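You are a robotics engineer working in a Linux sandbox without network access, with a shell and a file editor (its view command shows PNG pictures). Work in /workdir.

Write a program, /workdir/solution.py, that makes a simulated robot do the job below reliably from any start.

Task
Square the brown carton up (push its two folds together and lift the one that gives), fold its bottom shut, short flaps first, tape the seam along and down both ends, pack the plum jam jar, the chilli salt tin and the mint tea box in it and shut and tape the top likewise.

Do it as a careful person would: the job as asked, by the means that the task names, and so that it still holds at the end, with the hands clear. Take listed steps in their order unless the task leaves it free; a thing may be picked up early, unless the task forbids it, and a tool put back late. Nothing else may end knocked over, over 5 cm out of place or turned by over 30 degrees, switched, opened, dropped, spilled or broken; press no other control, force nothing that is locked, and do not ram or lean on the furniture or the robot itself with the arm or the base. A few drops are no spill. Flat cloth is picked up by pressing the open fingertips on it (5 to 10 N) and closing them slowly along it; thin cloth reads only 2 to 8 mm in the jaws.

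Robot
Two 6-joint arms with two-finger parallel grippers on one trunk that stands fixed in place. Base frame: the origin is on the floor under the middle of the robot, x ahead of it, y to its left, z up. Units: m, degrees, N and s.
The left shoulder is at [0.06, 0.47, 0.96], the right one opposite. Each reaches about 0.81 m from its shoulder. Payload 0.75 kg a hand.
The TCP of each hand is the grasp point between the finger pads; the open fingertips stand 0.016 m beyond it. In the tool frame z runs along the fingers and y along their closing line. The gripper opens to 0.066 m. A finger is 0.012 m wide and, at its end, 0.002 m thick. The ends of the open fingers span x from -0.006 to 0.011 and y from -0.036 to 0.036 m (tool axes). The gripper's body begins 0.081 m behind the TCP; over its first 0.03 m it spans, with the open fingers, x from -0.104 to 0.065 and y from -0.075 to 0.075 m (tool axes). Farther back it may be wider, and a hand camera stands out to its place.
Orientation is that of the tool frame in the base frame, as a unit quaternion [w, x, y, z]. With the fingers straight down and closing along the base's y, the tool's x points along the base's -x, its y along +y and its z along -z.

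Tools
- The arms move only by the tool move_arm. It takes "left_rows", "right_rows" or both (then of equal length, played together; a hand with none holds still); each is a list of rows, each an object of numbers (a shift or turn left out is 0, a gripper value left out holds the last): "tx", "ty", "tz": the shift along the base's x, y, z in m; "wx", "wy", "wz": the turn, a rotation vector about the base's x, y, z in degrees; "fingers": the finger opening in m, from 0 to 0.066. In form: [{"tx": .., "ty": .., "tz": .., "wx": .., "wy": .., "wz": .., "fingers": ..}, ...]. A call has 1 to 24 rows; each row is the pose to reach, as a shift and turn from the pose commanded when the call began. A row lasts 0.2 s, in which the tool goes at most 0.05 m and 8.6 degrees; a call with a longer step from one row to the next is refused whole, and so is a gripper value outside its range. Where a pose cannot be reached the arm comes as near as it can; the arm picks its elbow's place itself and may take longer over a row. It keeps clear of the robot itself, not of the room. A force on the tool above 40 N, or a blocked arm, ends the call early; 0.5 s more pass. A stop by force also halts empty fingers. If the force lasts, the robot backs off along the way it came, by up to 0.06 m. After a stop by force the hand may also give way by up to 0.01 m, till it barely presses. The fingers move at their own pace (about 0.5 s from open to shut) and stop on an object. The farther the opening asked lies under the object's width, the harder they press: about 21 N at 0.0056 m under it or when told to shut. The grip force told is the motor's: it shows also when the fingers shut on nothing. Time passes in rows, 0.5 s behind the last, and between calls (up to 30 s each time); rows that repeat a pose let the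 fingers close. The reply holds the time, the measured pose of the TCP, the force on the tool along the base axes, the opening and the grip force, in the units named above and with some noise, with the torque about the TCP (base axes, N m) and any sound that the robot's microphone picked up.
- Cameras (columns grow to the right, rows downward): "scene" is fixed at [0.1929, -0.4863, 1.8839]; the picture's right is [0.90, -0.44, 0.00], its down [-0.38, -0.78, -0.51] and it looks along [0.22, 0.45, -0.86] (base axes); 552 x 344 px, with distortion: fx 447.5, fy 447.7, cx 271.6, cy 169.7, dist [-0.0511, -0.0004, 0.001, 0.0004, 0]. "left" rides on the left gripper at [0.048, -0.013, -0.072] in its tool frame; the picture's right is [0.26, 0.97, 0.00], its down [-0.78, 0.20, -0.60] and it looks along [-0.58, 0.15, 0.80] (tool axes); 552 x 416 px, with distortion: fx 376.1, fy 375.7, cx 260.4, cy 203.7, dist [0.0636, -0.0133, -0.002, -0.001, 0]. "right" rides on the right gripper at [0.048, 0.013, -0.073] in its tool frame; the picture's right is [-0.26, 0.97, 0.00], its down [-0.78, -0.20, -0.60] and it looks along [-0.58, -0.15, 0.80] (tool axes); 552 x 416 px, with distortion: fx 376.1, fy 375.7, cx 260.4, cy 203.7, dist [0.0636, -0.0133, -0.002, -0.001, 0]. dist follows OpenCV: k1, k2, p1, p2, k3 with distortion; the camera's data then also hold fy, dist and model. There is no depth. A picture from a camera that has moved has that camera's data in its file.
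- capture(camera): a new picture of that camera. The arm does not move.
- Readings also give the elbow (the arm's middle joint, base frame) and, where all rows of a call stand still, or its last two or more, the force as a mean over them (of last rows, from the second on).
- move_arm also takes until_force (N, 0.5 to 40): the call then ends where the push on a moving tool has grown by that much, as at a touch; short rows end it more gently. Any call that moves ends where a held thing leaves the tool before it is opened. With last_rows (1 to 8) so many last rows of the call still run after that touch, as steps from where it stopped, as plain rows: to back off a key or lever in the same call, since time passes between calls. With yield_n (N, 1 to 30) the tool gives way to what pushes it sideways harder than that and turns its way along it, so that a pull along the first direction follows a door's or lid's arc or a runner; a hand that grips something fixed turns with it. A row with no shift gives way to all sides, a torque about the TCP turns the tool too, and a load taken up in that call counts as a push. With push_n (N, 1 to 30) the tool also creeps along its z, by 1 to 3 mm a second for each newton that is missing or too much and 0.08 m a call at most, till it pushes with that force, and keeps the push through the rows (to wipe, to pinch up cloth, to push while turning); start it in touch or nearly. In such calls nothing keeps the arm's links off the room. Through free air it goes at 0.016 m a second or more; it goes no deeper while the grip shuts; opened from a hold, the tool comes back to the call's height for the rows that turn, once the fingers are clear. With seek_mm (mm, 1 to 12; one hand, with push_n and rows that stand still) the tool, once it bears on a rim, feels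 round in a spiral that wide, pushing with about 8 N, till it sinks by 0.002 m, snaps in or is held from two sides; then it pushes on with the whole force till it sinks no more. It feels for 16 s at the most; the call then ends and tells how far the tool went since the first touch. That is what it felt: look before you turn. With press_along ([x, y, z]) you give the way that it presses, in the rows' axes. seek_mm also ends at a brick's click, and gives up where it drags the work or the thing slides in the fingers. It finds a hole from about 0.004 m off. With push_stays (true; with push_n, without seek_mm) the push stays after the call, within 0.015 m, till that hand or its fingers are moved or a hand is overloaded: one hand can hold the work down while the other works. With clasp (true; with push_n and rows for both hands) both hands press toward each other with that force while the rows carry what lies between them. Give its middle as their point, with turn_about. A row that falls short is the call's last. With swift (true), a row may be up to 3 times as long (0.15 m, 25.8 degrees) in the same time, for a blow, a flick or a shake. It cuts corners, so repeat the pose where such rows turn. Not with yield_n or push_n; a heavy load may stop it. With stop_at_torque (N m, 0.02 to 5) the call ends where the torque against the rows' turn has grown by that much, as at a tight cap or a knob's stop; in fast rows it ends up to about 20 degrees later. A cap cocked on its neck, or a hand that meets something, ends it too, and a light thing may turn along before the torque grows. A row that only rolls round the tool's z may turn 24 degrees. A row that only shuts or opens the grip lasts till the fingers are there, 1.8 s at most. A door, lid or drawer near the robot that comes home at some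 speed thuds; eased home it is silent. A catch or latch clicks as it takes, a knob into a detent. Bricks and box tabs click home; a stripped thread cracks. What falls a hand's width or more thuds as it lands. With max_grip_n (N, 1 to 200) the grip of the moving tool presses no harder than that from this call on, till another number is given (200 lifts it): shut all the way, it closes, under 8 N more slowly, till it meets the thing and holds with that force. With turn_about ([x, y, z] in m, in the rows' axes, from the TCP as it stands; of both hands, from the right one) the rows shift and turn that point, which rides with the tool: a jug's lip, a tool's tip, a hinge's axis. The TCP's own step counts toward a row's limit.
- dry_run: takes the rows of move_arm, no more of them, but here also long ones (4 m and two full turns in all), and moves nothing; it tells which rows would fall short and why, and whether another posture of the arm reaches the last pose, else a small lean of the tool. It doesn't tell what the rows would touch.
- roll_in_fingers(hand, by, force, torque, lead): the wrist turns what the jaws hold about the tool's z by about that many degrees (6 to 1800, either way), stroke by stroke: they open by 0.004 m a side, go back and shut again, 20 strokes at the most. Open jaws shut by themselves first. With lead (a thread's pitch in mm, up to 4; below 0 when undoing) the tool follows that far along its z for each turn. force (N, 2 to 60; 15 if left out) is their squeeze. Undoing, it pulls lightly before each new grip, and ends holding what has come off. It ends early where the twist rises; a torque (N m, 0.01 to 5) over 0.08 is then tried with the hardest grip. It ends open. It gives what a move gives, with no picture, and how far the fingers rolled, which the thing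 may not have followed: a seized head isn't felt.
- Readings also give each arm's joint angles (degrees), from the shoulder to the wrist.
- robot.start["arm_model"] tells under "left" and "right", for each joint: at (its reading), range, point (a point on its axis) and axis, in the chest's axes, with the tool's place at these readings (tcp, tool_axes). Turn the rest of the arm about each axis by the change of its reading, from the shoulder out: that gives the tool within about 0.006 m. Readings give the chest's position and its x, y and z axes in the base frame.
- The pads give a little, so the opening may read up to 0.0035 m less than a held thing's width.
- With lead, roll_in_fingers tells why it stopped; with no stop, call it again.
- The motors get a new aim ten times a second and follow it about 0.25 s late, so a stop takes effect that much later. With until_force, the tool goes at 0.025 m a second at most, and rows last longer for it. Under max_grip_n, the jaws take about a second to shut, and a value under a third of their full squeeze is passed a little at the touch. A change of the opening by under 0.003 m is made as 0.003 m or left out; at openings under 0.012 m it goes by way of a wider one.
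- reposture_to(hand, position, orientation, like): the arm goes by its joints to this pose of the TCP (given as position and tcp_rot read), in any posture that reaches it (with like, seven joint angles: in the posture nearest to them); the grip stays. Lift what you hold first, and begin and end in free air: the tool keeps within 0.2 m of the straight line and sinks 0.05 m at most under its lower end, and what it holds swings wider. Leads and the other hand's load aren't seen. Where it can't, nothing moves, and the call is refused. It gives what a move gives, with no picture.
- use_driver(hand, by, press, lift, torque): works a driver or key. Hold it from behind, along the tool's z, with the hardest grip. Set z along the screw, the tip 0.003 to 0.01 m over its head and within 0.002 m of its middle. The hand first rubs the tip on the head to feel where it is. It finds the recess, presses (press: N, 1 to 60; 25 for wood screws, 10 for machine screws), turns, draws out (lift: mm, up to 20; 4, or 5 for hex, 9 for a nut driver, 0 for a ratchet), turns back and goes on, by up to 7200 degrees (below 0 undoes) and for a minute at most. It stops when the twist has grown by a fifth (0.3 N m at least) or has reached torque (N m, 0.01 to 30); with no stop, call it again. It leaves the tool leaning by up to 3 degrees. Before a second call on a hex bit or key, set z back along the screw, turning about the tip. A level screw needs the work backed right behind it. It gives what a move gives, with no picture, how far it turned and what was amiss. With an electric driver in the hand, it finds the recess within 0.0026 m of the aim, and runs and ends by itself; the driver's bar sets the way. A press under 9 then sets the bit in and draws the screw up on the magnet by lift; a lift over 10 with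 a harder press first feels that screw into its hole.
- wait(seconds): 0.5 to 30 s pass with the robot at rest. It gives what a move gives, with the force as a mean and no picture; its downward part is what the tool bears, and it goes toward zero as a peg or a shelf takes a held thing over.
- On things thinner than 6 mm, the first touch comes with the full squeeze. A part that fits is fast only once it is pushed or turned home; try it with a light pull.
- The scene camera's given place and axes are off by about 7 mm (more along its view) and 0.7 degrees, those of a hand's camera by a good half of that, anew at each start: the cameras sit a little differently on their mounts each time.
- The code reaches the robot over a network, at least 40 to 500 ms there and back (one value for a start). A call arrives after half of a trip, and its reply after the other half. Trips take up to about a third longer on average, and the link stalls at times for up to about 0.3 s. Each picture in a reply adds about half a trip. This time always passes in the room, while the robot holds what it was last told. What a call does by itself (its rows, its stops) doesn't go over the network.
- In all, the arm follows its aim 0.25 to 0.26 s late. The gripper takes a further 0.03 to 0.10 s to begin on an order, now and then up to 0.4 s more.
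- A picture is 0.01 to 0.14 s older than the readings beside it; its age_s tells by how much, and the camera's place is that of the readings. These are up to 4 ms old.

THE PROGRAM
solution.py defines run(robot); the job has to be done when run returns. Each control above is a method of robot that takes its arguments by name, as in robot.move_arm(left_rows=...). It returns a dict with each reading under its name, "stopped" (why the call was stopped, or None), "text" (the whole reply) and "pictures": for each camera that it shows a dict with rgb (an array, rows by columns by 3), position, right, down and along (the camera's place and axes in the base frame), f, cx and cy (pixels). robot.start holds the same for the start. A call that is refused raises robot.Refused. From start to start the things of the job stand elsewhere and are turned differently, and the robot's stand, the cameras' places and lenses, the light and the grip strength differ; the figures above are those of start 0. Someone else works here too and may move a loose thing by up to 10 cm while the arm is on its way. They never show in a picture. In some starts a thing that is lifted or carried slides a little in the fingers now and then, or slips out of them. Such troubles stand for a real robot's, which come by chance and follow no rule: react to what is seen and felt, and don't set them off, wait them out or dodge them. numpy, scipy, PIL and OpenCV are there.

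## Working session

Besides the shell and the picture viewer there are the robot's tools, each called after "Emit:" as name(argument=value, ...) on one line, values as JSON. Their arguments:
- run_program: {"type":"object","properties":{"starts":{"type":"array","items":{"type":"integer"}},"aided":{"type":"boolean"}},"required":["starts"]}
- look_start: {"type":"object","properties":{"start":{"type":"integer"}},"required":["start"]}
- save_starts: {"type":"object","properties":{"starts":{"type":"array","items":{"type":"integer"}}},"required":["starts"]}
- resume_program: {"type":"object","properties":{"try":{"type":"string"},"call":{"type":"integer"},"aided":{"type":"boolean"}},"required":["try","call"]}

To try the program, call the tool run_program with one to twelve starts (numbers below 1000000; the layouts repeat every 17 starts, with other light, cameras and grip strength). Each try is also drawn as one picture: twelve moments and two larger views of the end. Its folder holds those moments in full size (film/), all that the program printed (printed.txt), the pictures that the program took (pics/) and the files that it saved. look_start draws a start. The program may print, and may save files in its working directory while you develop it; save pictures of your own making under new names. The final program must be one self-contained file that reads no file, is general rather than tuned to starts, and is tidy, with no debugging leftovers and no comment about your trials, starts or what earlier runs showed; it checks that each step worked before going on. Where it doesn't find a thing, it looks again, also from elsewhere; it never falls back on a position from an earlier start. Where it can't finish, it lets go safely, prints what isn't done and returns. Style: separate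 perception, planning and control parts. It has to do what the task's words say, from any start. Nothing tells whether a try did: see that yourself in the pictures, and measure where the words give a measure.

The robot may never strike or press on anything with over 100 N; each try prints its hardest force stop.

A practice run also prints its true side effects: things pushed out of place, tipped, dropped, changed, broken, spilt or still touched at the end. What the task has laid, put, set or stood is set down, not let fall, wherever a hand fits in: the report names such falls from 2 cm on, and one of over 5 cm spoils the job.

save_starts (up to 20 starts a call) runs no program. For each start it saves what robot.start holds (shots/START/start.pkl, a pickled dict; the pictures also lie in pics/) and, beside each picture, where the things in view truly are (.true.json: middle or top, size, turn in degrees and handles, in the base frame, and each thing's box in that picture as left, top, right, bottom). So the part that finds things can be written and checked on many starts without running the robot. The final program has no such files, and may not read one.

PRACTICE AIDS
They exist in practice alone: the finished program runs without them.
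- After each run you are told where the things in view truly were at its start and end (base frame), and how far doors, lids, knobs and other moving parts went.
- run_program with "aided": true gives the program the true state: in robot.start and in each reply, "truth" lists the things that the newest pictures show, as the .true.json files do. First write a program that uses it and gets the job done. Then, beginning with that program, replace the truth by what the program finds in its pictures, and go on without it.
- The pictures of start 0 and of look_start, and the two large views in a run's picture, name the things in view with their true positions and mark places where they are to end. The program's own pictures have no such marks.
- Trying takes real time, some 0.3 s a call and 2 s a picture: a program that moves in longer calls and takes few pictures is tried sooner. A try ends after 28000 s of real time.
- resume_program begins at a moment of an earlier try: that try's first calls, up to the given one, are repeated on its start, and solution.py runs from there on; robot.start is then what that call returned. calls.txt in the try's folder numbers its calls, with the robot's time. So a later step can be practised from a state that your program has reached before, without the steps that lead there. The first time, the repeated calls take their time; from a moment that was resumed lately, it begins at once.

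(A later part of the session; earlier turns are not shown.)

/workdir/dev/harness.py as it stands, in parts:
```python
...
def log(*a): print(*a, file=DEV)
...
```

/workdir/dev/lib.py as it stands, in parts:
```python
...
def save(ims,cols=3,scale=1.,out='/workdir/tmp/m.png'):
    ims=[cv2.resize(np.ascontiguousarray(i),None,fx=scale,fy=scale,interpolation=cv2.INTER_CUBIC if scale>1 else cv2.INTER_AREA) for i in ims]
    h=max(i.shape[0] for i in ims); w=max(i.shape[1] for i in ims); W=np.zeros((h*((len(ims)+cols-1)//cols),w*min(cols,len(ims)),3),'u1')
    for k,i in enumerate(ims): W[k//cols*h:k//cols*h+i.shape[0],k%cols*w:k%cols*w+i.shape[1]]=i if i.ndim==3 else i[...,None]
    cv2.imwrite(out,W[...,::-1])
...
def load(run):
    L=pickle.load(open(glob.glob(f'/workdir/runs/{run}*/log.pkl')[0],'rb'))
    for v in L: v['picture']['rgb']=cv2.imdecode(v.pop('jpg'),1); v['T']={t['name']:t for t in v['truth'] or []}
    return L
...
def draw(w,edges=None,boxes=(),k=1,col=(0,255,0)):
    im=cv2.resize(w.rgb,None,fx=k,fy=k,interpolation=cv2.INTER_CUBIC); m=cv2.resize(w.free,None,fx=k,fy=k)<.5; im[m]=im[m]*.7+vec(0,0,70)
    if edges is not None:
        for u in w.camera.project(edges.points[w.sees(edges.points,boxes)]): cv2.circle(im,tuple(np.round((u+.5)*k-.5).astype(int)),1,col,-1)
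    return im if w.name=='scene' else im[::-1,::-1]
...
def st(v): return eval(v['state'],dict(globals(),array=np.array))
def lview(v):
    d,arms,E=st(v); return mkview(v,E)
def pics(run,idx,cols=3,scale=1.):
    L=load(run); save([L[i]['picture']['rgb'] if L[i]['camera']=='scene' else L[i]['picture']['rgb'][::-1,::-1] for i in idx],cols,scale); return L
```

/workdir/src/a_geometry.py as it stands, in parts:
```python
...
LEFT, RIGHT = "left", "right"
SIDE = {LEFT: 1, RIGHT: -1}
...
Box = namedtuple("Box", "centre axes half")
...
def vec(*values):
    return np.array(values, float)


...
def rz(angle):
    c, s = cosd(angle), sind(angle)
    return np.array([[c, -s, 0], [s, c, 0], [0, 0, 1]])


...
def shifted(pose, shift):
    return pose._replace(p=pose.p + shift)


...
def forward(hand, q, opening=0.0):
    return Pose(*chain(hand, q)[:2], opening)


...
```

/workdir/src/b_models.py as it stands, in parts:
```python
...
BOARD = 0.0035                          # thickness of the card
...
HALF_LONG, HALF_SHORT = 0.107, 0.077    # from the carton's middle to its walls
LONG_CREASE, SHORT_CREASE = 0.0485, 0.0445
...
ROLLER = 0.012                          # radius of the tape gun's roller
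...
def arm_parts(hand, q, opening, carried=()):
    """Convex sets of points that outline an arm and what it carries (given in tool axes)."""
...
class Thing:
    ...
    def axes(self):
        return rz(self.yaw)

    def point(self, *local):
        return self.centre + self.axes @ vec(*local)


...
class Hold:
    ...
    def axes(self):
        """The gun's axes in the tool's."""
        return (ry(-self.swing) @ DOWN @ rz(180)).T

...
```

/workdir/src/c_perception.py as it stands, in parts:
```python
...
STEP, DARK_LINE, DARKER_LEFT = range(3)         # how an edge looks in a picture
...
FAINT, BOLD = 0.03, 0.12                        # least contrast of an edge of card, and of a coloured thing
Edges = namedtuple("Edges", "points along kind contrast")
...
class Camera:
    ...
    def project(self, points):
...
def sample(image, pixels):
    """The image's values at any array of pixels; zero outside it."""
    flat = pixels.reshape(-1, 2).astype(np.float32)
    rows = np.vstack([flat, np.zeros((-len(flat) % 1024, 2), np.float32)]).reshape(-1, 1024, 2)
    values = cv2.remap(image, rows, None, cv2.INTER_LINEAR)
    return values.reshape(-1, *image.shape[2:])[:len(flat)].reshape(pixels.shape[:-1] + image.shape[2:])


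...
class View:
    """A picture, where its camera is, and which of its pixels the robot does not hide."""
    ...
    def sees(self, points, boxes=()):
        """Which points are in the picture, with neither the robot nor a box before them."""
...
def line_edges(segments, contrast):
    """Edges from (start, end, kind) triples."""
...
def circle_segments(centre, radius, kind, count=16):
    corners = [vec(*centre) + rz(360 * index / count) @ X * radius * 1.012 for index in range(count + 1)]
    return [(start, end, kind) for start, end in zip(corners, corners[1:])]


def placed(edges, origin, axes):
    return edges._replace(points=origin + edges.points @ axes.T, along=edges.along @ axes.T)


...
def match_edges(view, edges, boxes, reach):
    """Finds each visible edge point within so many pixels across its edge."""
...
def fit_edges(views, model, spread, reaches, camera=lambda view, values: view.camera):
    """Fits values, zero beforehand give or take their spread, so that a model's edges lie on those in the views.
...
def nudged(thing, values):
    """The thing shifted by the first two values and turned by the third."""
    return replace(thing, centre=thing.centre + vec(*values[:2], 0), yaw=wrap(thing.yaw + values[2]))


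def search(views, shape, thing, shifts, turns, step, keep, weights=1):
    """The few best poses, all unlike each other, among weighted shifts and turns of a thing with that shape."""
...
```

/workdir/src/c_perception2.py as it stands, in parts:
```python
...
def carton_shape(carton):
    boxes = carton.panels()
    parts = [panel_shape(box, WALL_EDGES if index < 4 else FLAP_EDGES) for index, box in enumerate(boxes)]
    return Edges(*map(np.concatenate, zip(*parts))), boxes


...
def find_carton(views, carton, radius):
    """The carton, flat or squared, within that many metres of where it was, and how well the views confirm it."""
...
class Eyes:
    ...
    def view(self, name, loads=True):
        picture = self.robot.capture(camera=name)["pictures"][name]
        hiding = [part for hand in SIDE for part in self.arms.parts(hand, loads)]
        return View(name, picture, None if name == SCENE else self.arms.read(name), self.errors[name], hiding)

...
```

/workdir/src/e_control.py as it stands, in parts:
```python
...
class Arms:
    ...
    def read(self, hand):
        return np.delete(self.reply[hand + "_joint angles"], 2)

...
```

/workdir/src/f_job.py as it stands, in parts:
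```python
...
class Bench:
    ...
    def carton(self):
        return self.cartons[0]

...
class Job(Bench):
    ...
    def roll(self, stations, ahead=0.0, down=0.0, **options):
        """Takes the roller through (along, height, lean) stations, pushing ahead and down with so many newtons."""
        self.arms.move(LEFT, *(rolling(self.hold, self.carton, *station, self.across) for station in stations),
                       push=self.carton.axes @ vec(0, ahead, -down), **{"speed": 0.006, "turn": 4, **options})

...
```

Emit:
resume_program(try="063_start9", call=157, aided=true)

```text
start 9: the program ran to its end; ended at 353 s after 27 calls; force stops 0; side effects: carton back bottom is still touched; carton front bottom is still touched; tape gun is still touched; picture: runs/069_start9/film.png
truly, at the start (base frame, m): brown carton middle [0.415, 0.07, 0.742], turned -90.0 degrees; plum jam jar middle [0.583, -0.303, 0.775], turned 97.0 degrees; brown carton inside top [0.372, 0.07, 0.818], turned -90.0 degrees; chilli salt tin middle [0.494, -0.313, 0.77], turned 97.0 degrees; mint tea box middle [0.404, -0.324, 0.777], turned 97.0 degrees; brown carton left bottom flap middle [0.332, 0.1, 0.748], turned to 0.0 degrees (shut 90.0, open 0.0); brown carton front bottom flap middle [0.328, 0.07, 0.742], turned to 0.0 degrees (shut 90.0, open 0.0); brown carton left wall middle [0.415, 0.1, 0.748], turned to 2.0 degrees (shut 90.0, open 0.0); pantry tray middle [0.494, -0.313, 0.746], turned 97.0 degrees; brown carton right wall middle [0.414, -0.11, 0.744], turned to 2.0 degrees (shut 90.0, open 0.0); brown carton left top flap middle [0.497, 0.1, 0.748], turned to 0.0 degrees (shut 90.0, open 0.0); brown carton front top flap middle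 [0.501, 0.07, 0.742], turned to 0.0 degrees (shut 90.0, open 0.0); brown carton back wall middle [0.414, -0.08, 0.751], turned to 178.0 degrees (shut 90.0, open 0.0); brown carton back bottom flap middle [0.328, -0.08, 0.751], turned to 0.0 degrees (shut 90.0, open 0.0); brown carton back top flap middle [0.501, -0.08, 0.751], turned to 0.0 degrees (shut 90.0, open 0.0); red tape gun middle [0.456, 0.35, 0.769], turned 0.0 degrees
truly, at the end (base frame, m): brown carton middle [0.328, 0.085, 0.863], turned -137.0 degrees; plum jam jar middle [0.583, -0.303, 0.775], turned 97.0 degrees; brown carton inside top [0.38, 0.028, 0.905], turned -137.0 degrees; chilli salt tin middle [0.494, -0.313, 0.77], turned 97.0 degrees; mint tea box middle [0.404, -0.324, 0.777], turned 97.0 degrees; brown carton back bottom flap middle [0.401, -0.004, 0.912], turned to 89.2 degrees (shut 90.0, open 0.0); brown carton front bottom flap middle [0.354, 0.057, 0.911], turned to 90.5 degrees (shut 90.0, open 0.0); brown carton right bottom flap middle [0.328, -0.021, 0.905], turned to 94.5 degrees (shut 90.0, open 0.0); red tape gun middle [0.266, -0.029, 1.084], turned 81.0 degrees; brown carton left bottom flap middle [0.427, 0.074, 0.904], turned to 95.9 degrees (shut 90.0, open 0.0); brown carton right wall middle [0.299, -0.046, 0.863], turned to 87.4 degrees (shut 90.0, open 0.0); brown carton left wall middle [0.456, 0.098, 0.863], turned to 87.4 degrees (shut 90.0, open 0.0); brown carton front top flap middle [0.333, 0.079, 0.777], turned to 10.7 degrees (shut 90.0, open 0.0); brown carton right top flap middle [0.299, -0.047, 0.781], turned to -0.0 degrees (shut 90.0, open 0.0); brown carton left top flap middle [0.457, 0.098, 0.781], turned to 0.0 degrees (shut 90.0, open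 0.0); pantry tray middle [0.494, -0.313, 0.746], turned 97.0 degrees
truly, parts that move: brown carton left bottom flap turns from 90 (shut) to 0 (open) degrees: 0 at the start, 0 to 95.9 on the way, 95.9 at the end; brown carton front bottom flap turns from 90 (shut) to 0 (open) degrees: 0 at the start, 0 to 90.5 on the way, 90.5 at the end; brown carton left wall turns from 90 (shut) to 0 (open) degrees: 2 at the start, 2 to 87.4 on the way, 87.4 at the end; brown carton right wall turns from 90 (shut) to 0 (open) degrees: 2 at the start, 2 to 87.4 on the way, 87.4 at the end; brown carton left top flap turns from 90 (shut) to 0 (open) degrees: 0 at the start, 0 to 0 on the way, 0 at the end; brown carton front top flap turns from 90 (shut) to 0 (open) degrees: 0 at the start, 0 to 11 on the way, 10.7 at the end; brown carton back wall turns from 90 (shut) to 0 (open) degrees: 178 at the start, 178 to 178 on the way, 178 at the end; brown carton back bottom flap turns from 90 (shut) to 0 (open) degrees: 0 at the start, 0 to 89.2 on the way, 89.2 at the end
```

```bash
cd /workdir; cut -c1-200 runs/069*/dev.txt | head -30; cat > tmp/a.py <<'E'
exec(open('/workdir/dev/lib.py').read())
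L=load('069'); n=len(L)
pics('069',range(n),3,1.0)
E
python tmp/a.py
```

```text
   159 CODE travel n21 L lack[0 3 2] F[-3 2 -7] w22 roller [174 83] TRUE [-74 176 83] lean 3 tilt 98 | [378 26 863] -47.5 bot 3 [96 95 90 89][0 -0 11 ?] 
   161 CODE travel n10 L lack[2 3 -3] F[-4 2 -6] w22 roller [53 65] TRUE [-27 50 67] lean 37 tilt 89 | [378 26 863] -47.5 bot 3 [96 95 90 89][0 -0 11 ?] 
   163 CODE move n3 L lack[-2 2 -0] F[6 -2 -3] w22 roller [47 30] TRUE [-27 45 33] lean 36 tilt 89 | [378 26 863] -47.5 bot 3 [96 95 90 89][0 -0 11 ?] 
   166 CODE move n2 L lack[1 1 -1] F[-4 3 -6] w22 roller [45 30] TRUE [-5 45 33] lean 36 tilt 89 | [378 26 863] -47.5 bot 3 [96 95 90 89][0 -0 11 ?] 
   169 CODE move n3 L lack[-1 3 1] F[4 -2 -2] w22 roller [36 30] TRUE [-25 35 32] lean 46 tilt 89 | [378 26 863] -47.5 bot 3 [96 94 90 89][0 -0 11 ?] 
   172 CODE move n3 L lack[0 2 -2] F[-6 2 -6] w22 roller [55 33] TRUE [-5 55 35] lean 51 tilt 90 | [378 26 863] -47.5 bot 3 [96 94 90 89][0 -0 11 ?] 
   175 CODE move n7 L lack[-1 3 0] F[5 -2 -2] w22 roller [55 29] TRUE [-35 56 31] lean 26 tilt 89 | [378 26 863] -47.5 bot 3 [96 94 90 89][0 -0 11 ?] 
   178 CODE travel n18 L lack[-1 3 2] F[2 -8 -0] w22 roller [-90 49] TRUE [-46 -90 52] lean -11 tilt 89 | [378 26 863] -47.5 bot 3 [96 94 90 89][0 -0 11 ?] 
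   180 CODE move n3 L lack[-1 2 2] F[1 -7 -1] w22 roller [-57 27] TRUE [-45 -56 31] lean -16 tilt 90 | [378 26 863] -47.5 bot 3 [96 94 90 89][0 -0 11 ?] 
   183 CODE move n4 L lack[-3 1 2] F[3 -6 -1] w22 roller [-65 27] TRUE [-38 -67 30] lean -1 tilt 89 | [378 26 863] -47.5 bot 3 [96 94 90 89][0 -0 11 ?] 
```

View /workdir/tmp/m.png

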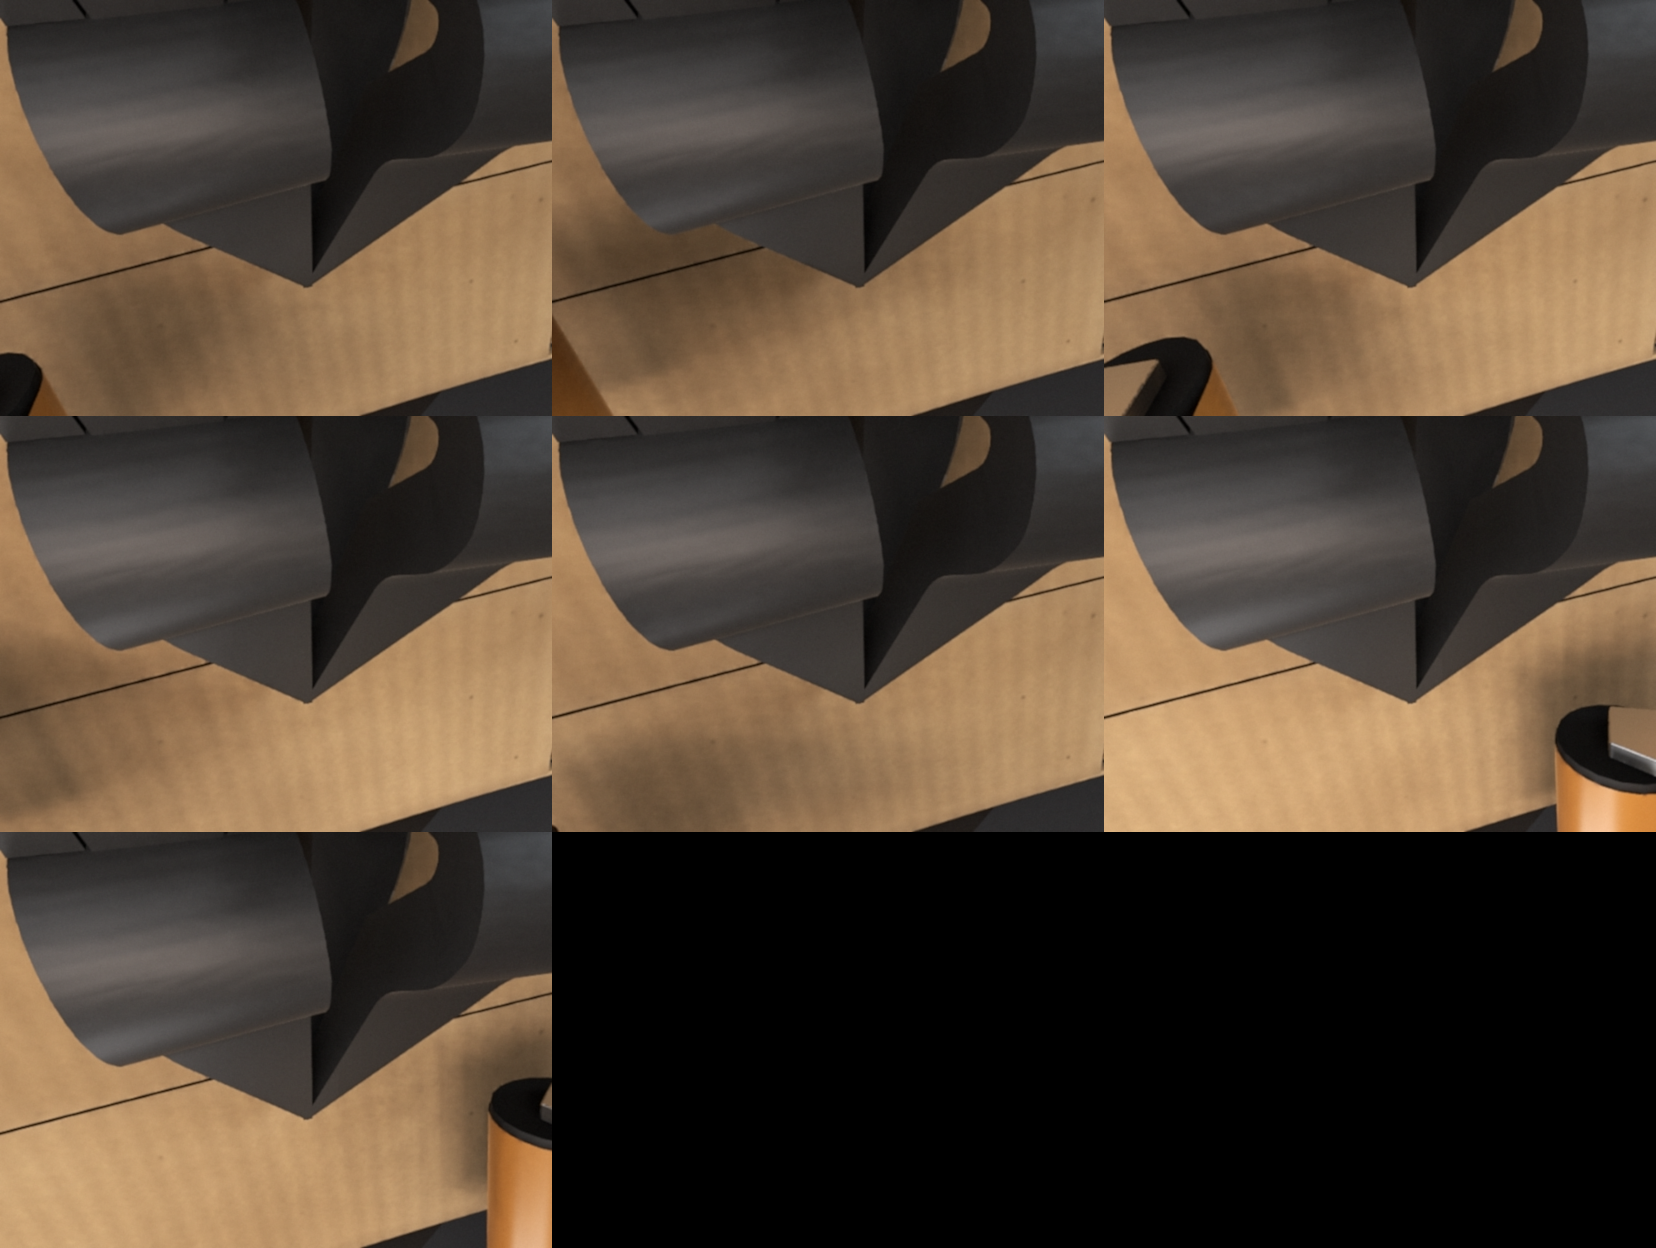

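```bash
cd /workdir; cat > tmp/roll.py <<'E'
def find_roller(view, roller, axes):
    """The roller, by the leading half of its black end, near where it is thought to be; and how sure that is."""
    rim = np.array([rz(turn) @ X for turn in range(-170, 11, 12)]) @ axes.T
    end = roller - 0.025 * axes[:, 2]
    light = view.log.mean(2)

    def contrast(shifts, width):
        inner, outer = (view.camera.project(end + shifts[:, None] + rim * (ROLLER + side * width)) for side in (-1, 1))
        seen = np.minimum(sample(view.free, inner), sample(view.free, outer)) > 0.99
        return (np.clip(sample(light, outer) - sample(light, inner), 0, 0.8) * seen).mean(1) / 0.8

    shift = 0 * Z
    for step, count, width in ((0.002, 9, 0.0022), (0.0005, 8, 0.0008)):
        shifts = shift + step * np.array(list(product(range(-count, count + 1), repeat=3)))
        scores = contrast(shifts, width)
        shift = shifts[(scores - 2 * np.linalg.norm(shifts, axis=1)).argmax()]
    return roller + shift, scores.max()


SEAM_EDGES = line_edges([((across, -0.1, 0), (across, 0.1, 0), STEP) for across in (0, -HALF_SHORT - 0.001)], FAINT)


def find_seam(view, carton):
    """The shut carton moved across onto its seam in a close view; and how sure that is."""
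    def shape(carton):
        return placed(SEAM_EDGES, vec(*carton.centre[:2], carton.top), carton.axes), ()

    guess, = search([view], shape, carton, np.outer(np.arange(-0.02, 0.0201, 0.001), carton.axes[:, 0]),
                    np.arange(-3, 3.1), 0.002, 1)
    values, _, counts = fit_edges([view], lambda values: shape(nudged(guess, values)), vec(0.003, 0.003, 1.5), (12, 8, 5))
    across = (nudged(guess, values).point(0, -0.03, 0) - carton.point(0, -0.03, 0)) @ carton.axes[:, 0]
    return replace(carton, centre=carton.point(across, 0, 0)), counts[0, 0] / max(counts[0, 1], 10)
E
cat > tmp/a.py <<'E'
exec(open('/workdir/dev/lib.py').read()); exec(open('tmp/roll.py').read())
ims=[]
for run,i,true in (('069',2,(-25,35,32)),('069',5,(-45,-56,31)),('069',6,(-38,-67,30)),('069',1,(-5,45,33)),('067',2,(-14,-77,10))):
    v=load(run)[i]; d,arms,E=st(v); r=v['reply']; a=arms[LEFT]; h=d['hold']; c=d['cartons'][0]
    q={k:np.delete(r[k+'_joint angles'],2) for k in SIDE}
    parts=[p+arms[RIGHT].base for p in arm_parts(RIGHT,q[RIGHT]+arms[RIGHT].offsets,0)]
    w=View(RIGHT,v['picture'],q[RIGHT],E[RIGHT],parts); w.rgb=v['picture']['rgb']
    P=shifted(forward(LEFT,q[LEFT]+a.offsets),a.base); p=P.p+P.R@h.roller; t=time.time()
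    p2,s=find_roller(w,p,P.R@h.axes); c2,s2=find_seam(w,c); loc=lambda p,c:(c.axes.T@(p-c.point(0,0,.0505))*1000).round(1)
    print(run,i,'read',loc(p,c),'seen',loc(p2,c2),'true',true,round(s,2),'seam',((c2.centre-c.centre)@c.axes[:,0]*1000).round(1),s2,time.time()-t)
    e=line_edges(circle_segments(-.025*Z,.012,STEP),0); e=placed(e,p2,P.R@h.axes); e2=placed(SEAM_EDGES,c2.point(0,0,.0505),c.axes)
    ims.append(draw(w,Edges(*map(np.concatenate,zip(e,e2)))))
save(ims,3)
E
python tmp/a.py
```

```text
069 2 read [-17.3  35.8  29.6] seen [-38.7  43.2  15.6] true (-25, 35, 32) 0.56 seam 5.7 0.9 0.19084405899047852
069 5 read [-36.8 -57.   27. ] seen [-55.9 -60.9  21. ] true (-45, -56, 31) 0.83 seam 4.7 0.4 0.1553049087524414
069 6 read [-27.  -65.3  26.8] seen [-47.4 -70.8  20.8] true (-38, -67, 30) 0.74 seam 7.9 0.5 0.15708541870117188
069 1 read [ 1.9 45.5 30.2] seen [-22.4  37.5  21.2] true (-5, 45, 33) 0.22 seam 5.6 0.9 0.15915560722351074
067 2 read [ -3.9 -77.8  10.8] seen [-21.  -77.4   7.8] true (-14, -77, 10) 0.22 seam 10.7 0.8421052631578947 0.13918566703796387
```

View /workdir/tmp/m.png

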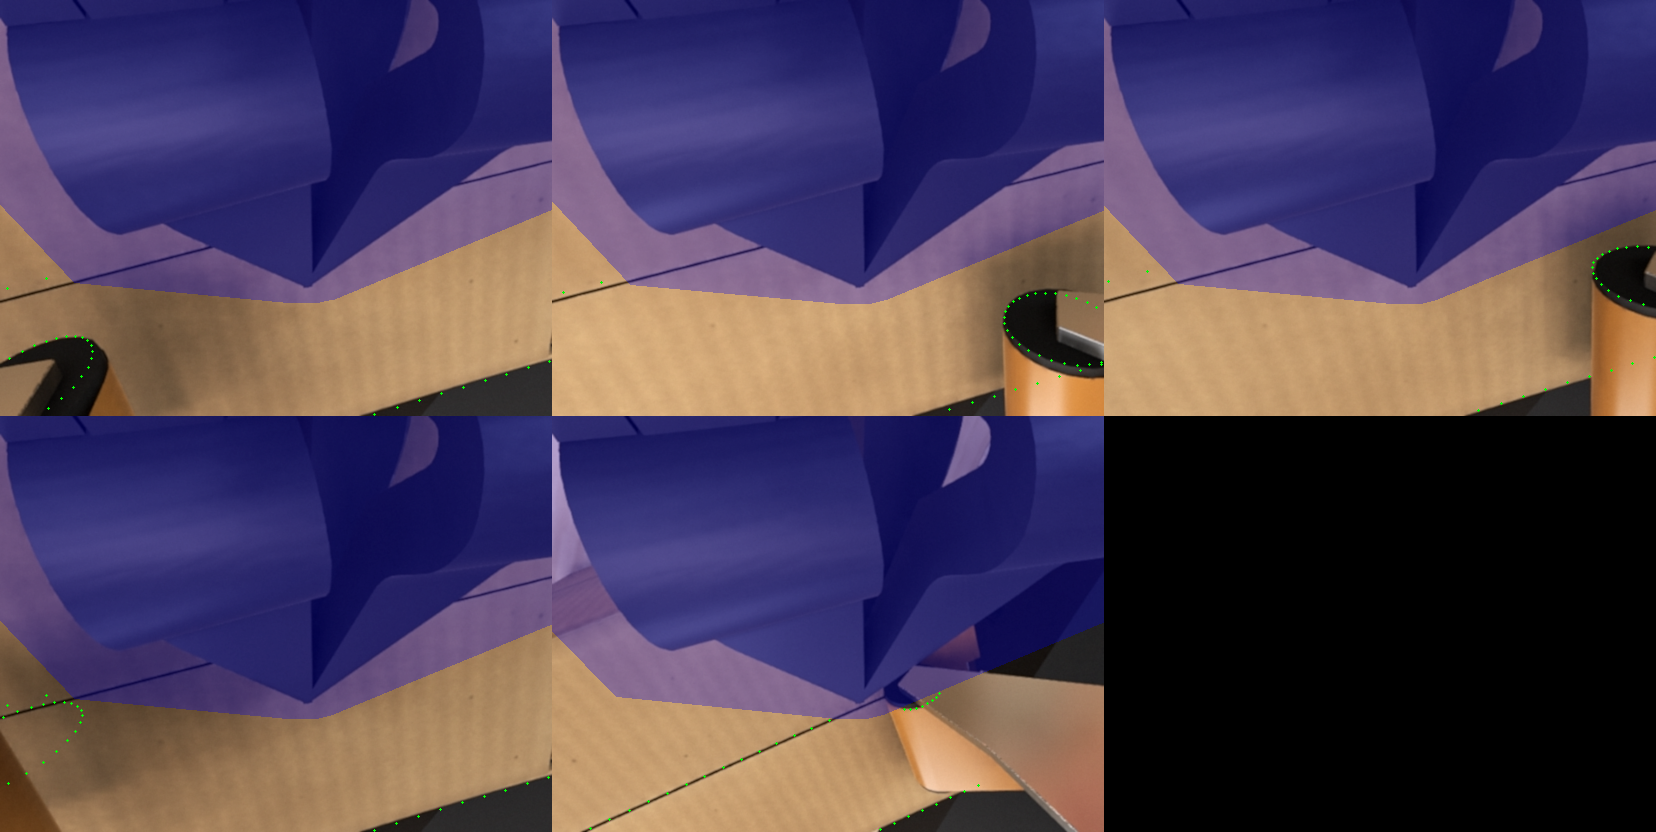

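```bash
cd /workdir; cat > tmp/a.py <<'E'
exec(open('/workdir/dev/lib.py').read())
L=load('068'); W=[lview(v) for v in L[-3:]]; d,arms,E=st(L[-1]); c,s=find_carton(W,d['cartons'][0],.02); print(c,s)
e,b=carton_shape(c); ims=[]
for w in W:
    m=match_edges(w,e,b,2 if w.name=='scene' else 4); k=3 if w.name=='scene' else 1
    im=cv2.resize(w.rgb,None,fx=k,fy=k,interpolation=cv2.INTER_CUBIC); miss=np.abs(((w.camera.project(e.points[m.index])-m.pixels)*m.normals).sum(1))
    good=set(m.index[miss<(1 if w.name=='scene' else 2)]); 
    for i in np.flatnonzero(w.sees(e.points,b)): cv2.circle(im,tuple(np.round((w.camera.project(e.points[i])+.5)*k-.5).astype(int)),2,(0,255,0) if i in good else (255,255,0) if i in m.index else (255,0,0),-1)
    print(w.name,len(good),m.tried)
    if k==3: u=(w.camera.project(c.centre)*3).astype(int); im=im[u[1]-208:u[1]+208,u[0]-276:u[0]+276]
    ims.append(im if k==3 else im[::-1,::-1])
save(ims,3)
E
python tmp/a.py
```

```text
Carton(centre=array([0.377, 0.02 , 0.864]), yaw=np.float64(-47.70131927359819), attitude='bottom up', shear=np.float64(2.595809355055498), upper=(np.float64(89.99766203175332), np.float64(90.0), np.float64(89.82587770728412), np.float64(90.22866240662697)), lower=(0, 0, 0, 0), play=array([0, 0, 0, 0])) 0.4844124700239808
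scene 48 125
left 85 149
right 77 144
```

View /workdir/tmp/m.png

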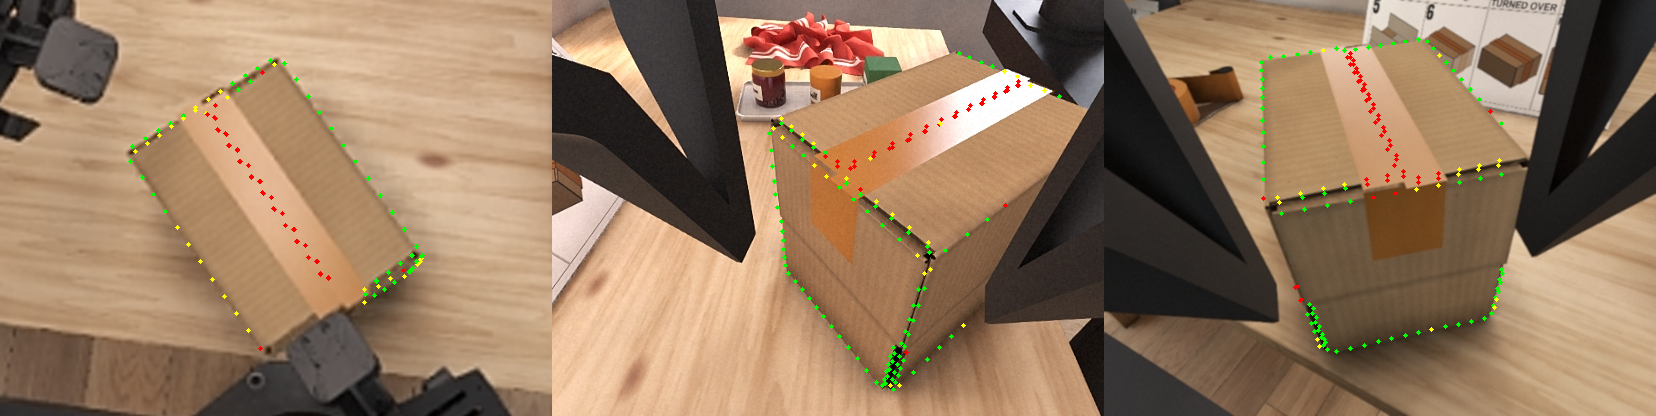

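```bash
cd /workdir; cat > tmp/tp.py <<'E'
def tape_spots(carton):
    """Points on the tape's path: up the near wall, along the seam and down the far wall."""
    top, wall = carton.top - carton.centre[2], HALF_LONG + BOARD / 2
    depths = (0.042, 0.03, 0.018)
    return np.array([carton.point(0, -wall, top - depth) for depth in depths]
                    + [carton.point(0, along, top) for along in np.linspace(-0.09, 0.09, 10)]
                    + [carton.point(0, wall, top - depth) for depth in depths[::-1]])


def tape_contrast(views, carton):
    spots, across = tape_spots(carton), carton.axes[:, 0]
    most = np.zeros(len(spots))
    for view in views:
        points = spots[:, None] + np.outer((-0.042, -0.036, -0.014, -0.008, 0.008, 0.014, 0.036, 0.042), across)
        seen = view.sees(points.reshape(-1, 3), [Box(carton.centre, carton.axes, vec(HALF_SHORT, HALF_LONG, LONG_CREASE))]).reshape(-1, 8).all(1)
        tints = view.tints(points).reshape(-1, 4, 2, 2).mean(2)
        unlike = np.linalg.norm(tints[:, [1, 2]] - tints[:, [0, 3]], axis=2).min(1)
        print(view.name,(unlike*seen).round(2))
        most = np.maximum(most, unlike * seen)
    return most
E
cat > tmp/a.py <<'E'
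exec(open('/workdir/dev/lib.py').read()); exec(open('tmp/tp.py').read())
ims=[]
for run in ('068','067','063_start0','063_start4'):
    L=load(run); V=[v for v in L if 'check_tape' in v['where']][:3]
    W=[lview(v) for v in V]; d,arms,E=st(V[-1]); c,s=find_carton(W,d['cartons'][0],.02); print(run,s)
    tape_contrast(W,c)
    if '063' in run: ims+=[w.rgb[::-1,::-1] for w in W[1:]]
save(ims,4,.75)
E
python tmp/a.py
```

```text
068 0.4844124700239808
scene [0.   0.   0.   0.   0.05 0.03 0.05 0.08 0.1  0.08 0.07 0.06 0.04 0.   0.   0.  ]
left [0.   0.   0.   0.38 0.39 0.39 0.39 0.29 0.17 0.05 0.07 0.19 0.3  0.33 0.35 0.33]
right [0.45 0.45 0.48 0.04 0.05 0.06 0.08 0.1  0.12 0.14 0.15 0.16 0.14 0.   0.   0.  ]
067 0.538647342995169
scene [0.   0.   0.   0.   0.05 0.03 0.04 0.08 0.1  0.09 0.08 0.07 0.05 0.   0.   0.  ]
left [0.   0.   0.   0.37 0.38 0.38 0.37 0.24 0.12 0.09 0.07 0.23 0.32 0.01 0.01 0.  ]
right [0.44 0.46 0.47 0.04 0.05 0.06 0.08 0.1  0.12 0.14 0.15 0.16 0.14 0.   0.   0.  ]
063_start0 0.6057906458797327
scene [0.38 0.42 0.45 0.16 0.17 0.19 0.2  0.21 0.   0.   0.   0.   0.01 0.   0.   0.  ]
left [0.   0.   0.   0.   0.   0.07 0.06 0.08 0.   0.01 0.01 0.01 0.01 0.4  0.   0.  ]
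right [0.42 0.43 0.42 0.14 0.16 0.17 0.19 0.19 0.   0.01 0.01 0.01 0.   0.   0.   0.  ]
063_start4 0.5858823529411765
scene [0.   0.   0.   0.   0.   0.   0.05 0.05 0.05 0.04 0.06 0.08 0.1  0.   0.   0.  ]
left [0.   0.   0.   0.   0.   0.   0.37 0.38 0.36 0.25 0.08 0.06 0.2  0.   0.   0.  ]
right [0.45 0.46 0.47 0.06 0.03 0.03 0.04 0.05 0.07 0.09 0.11 0.12 0.11 0.   0.   0.  ]
```

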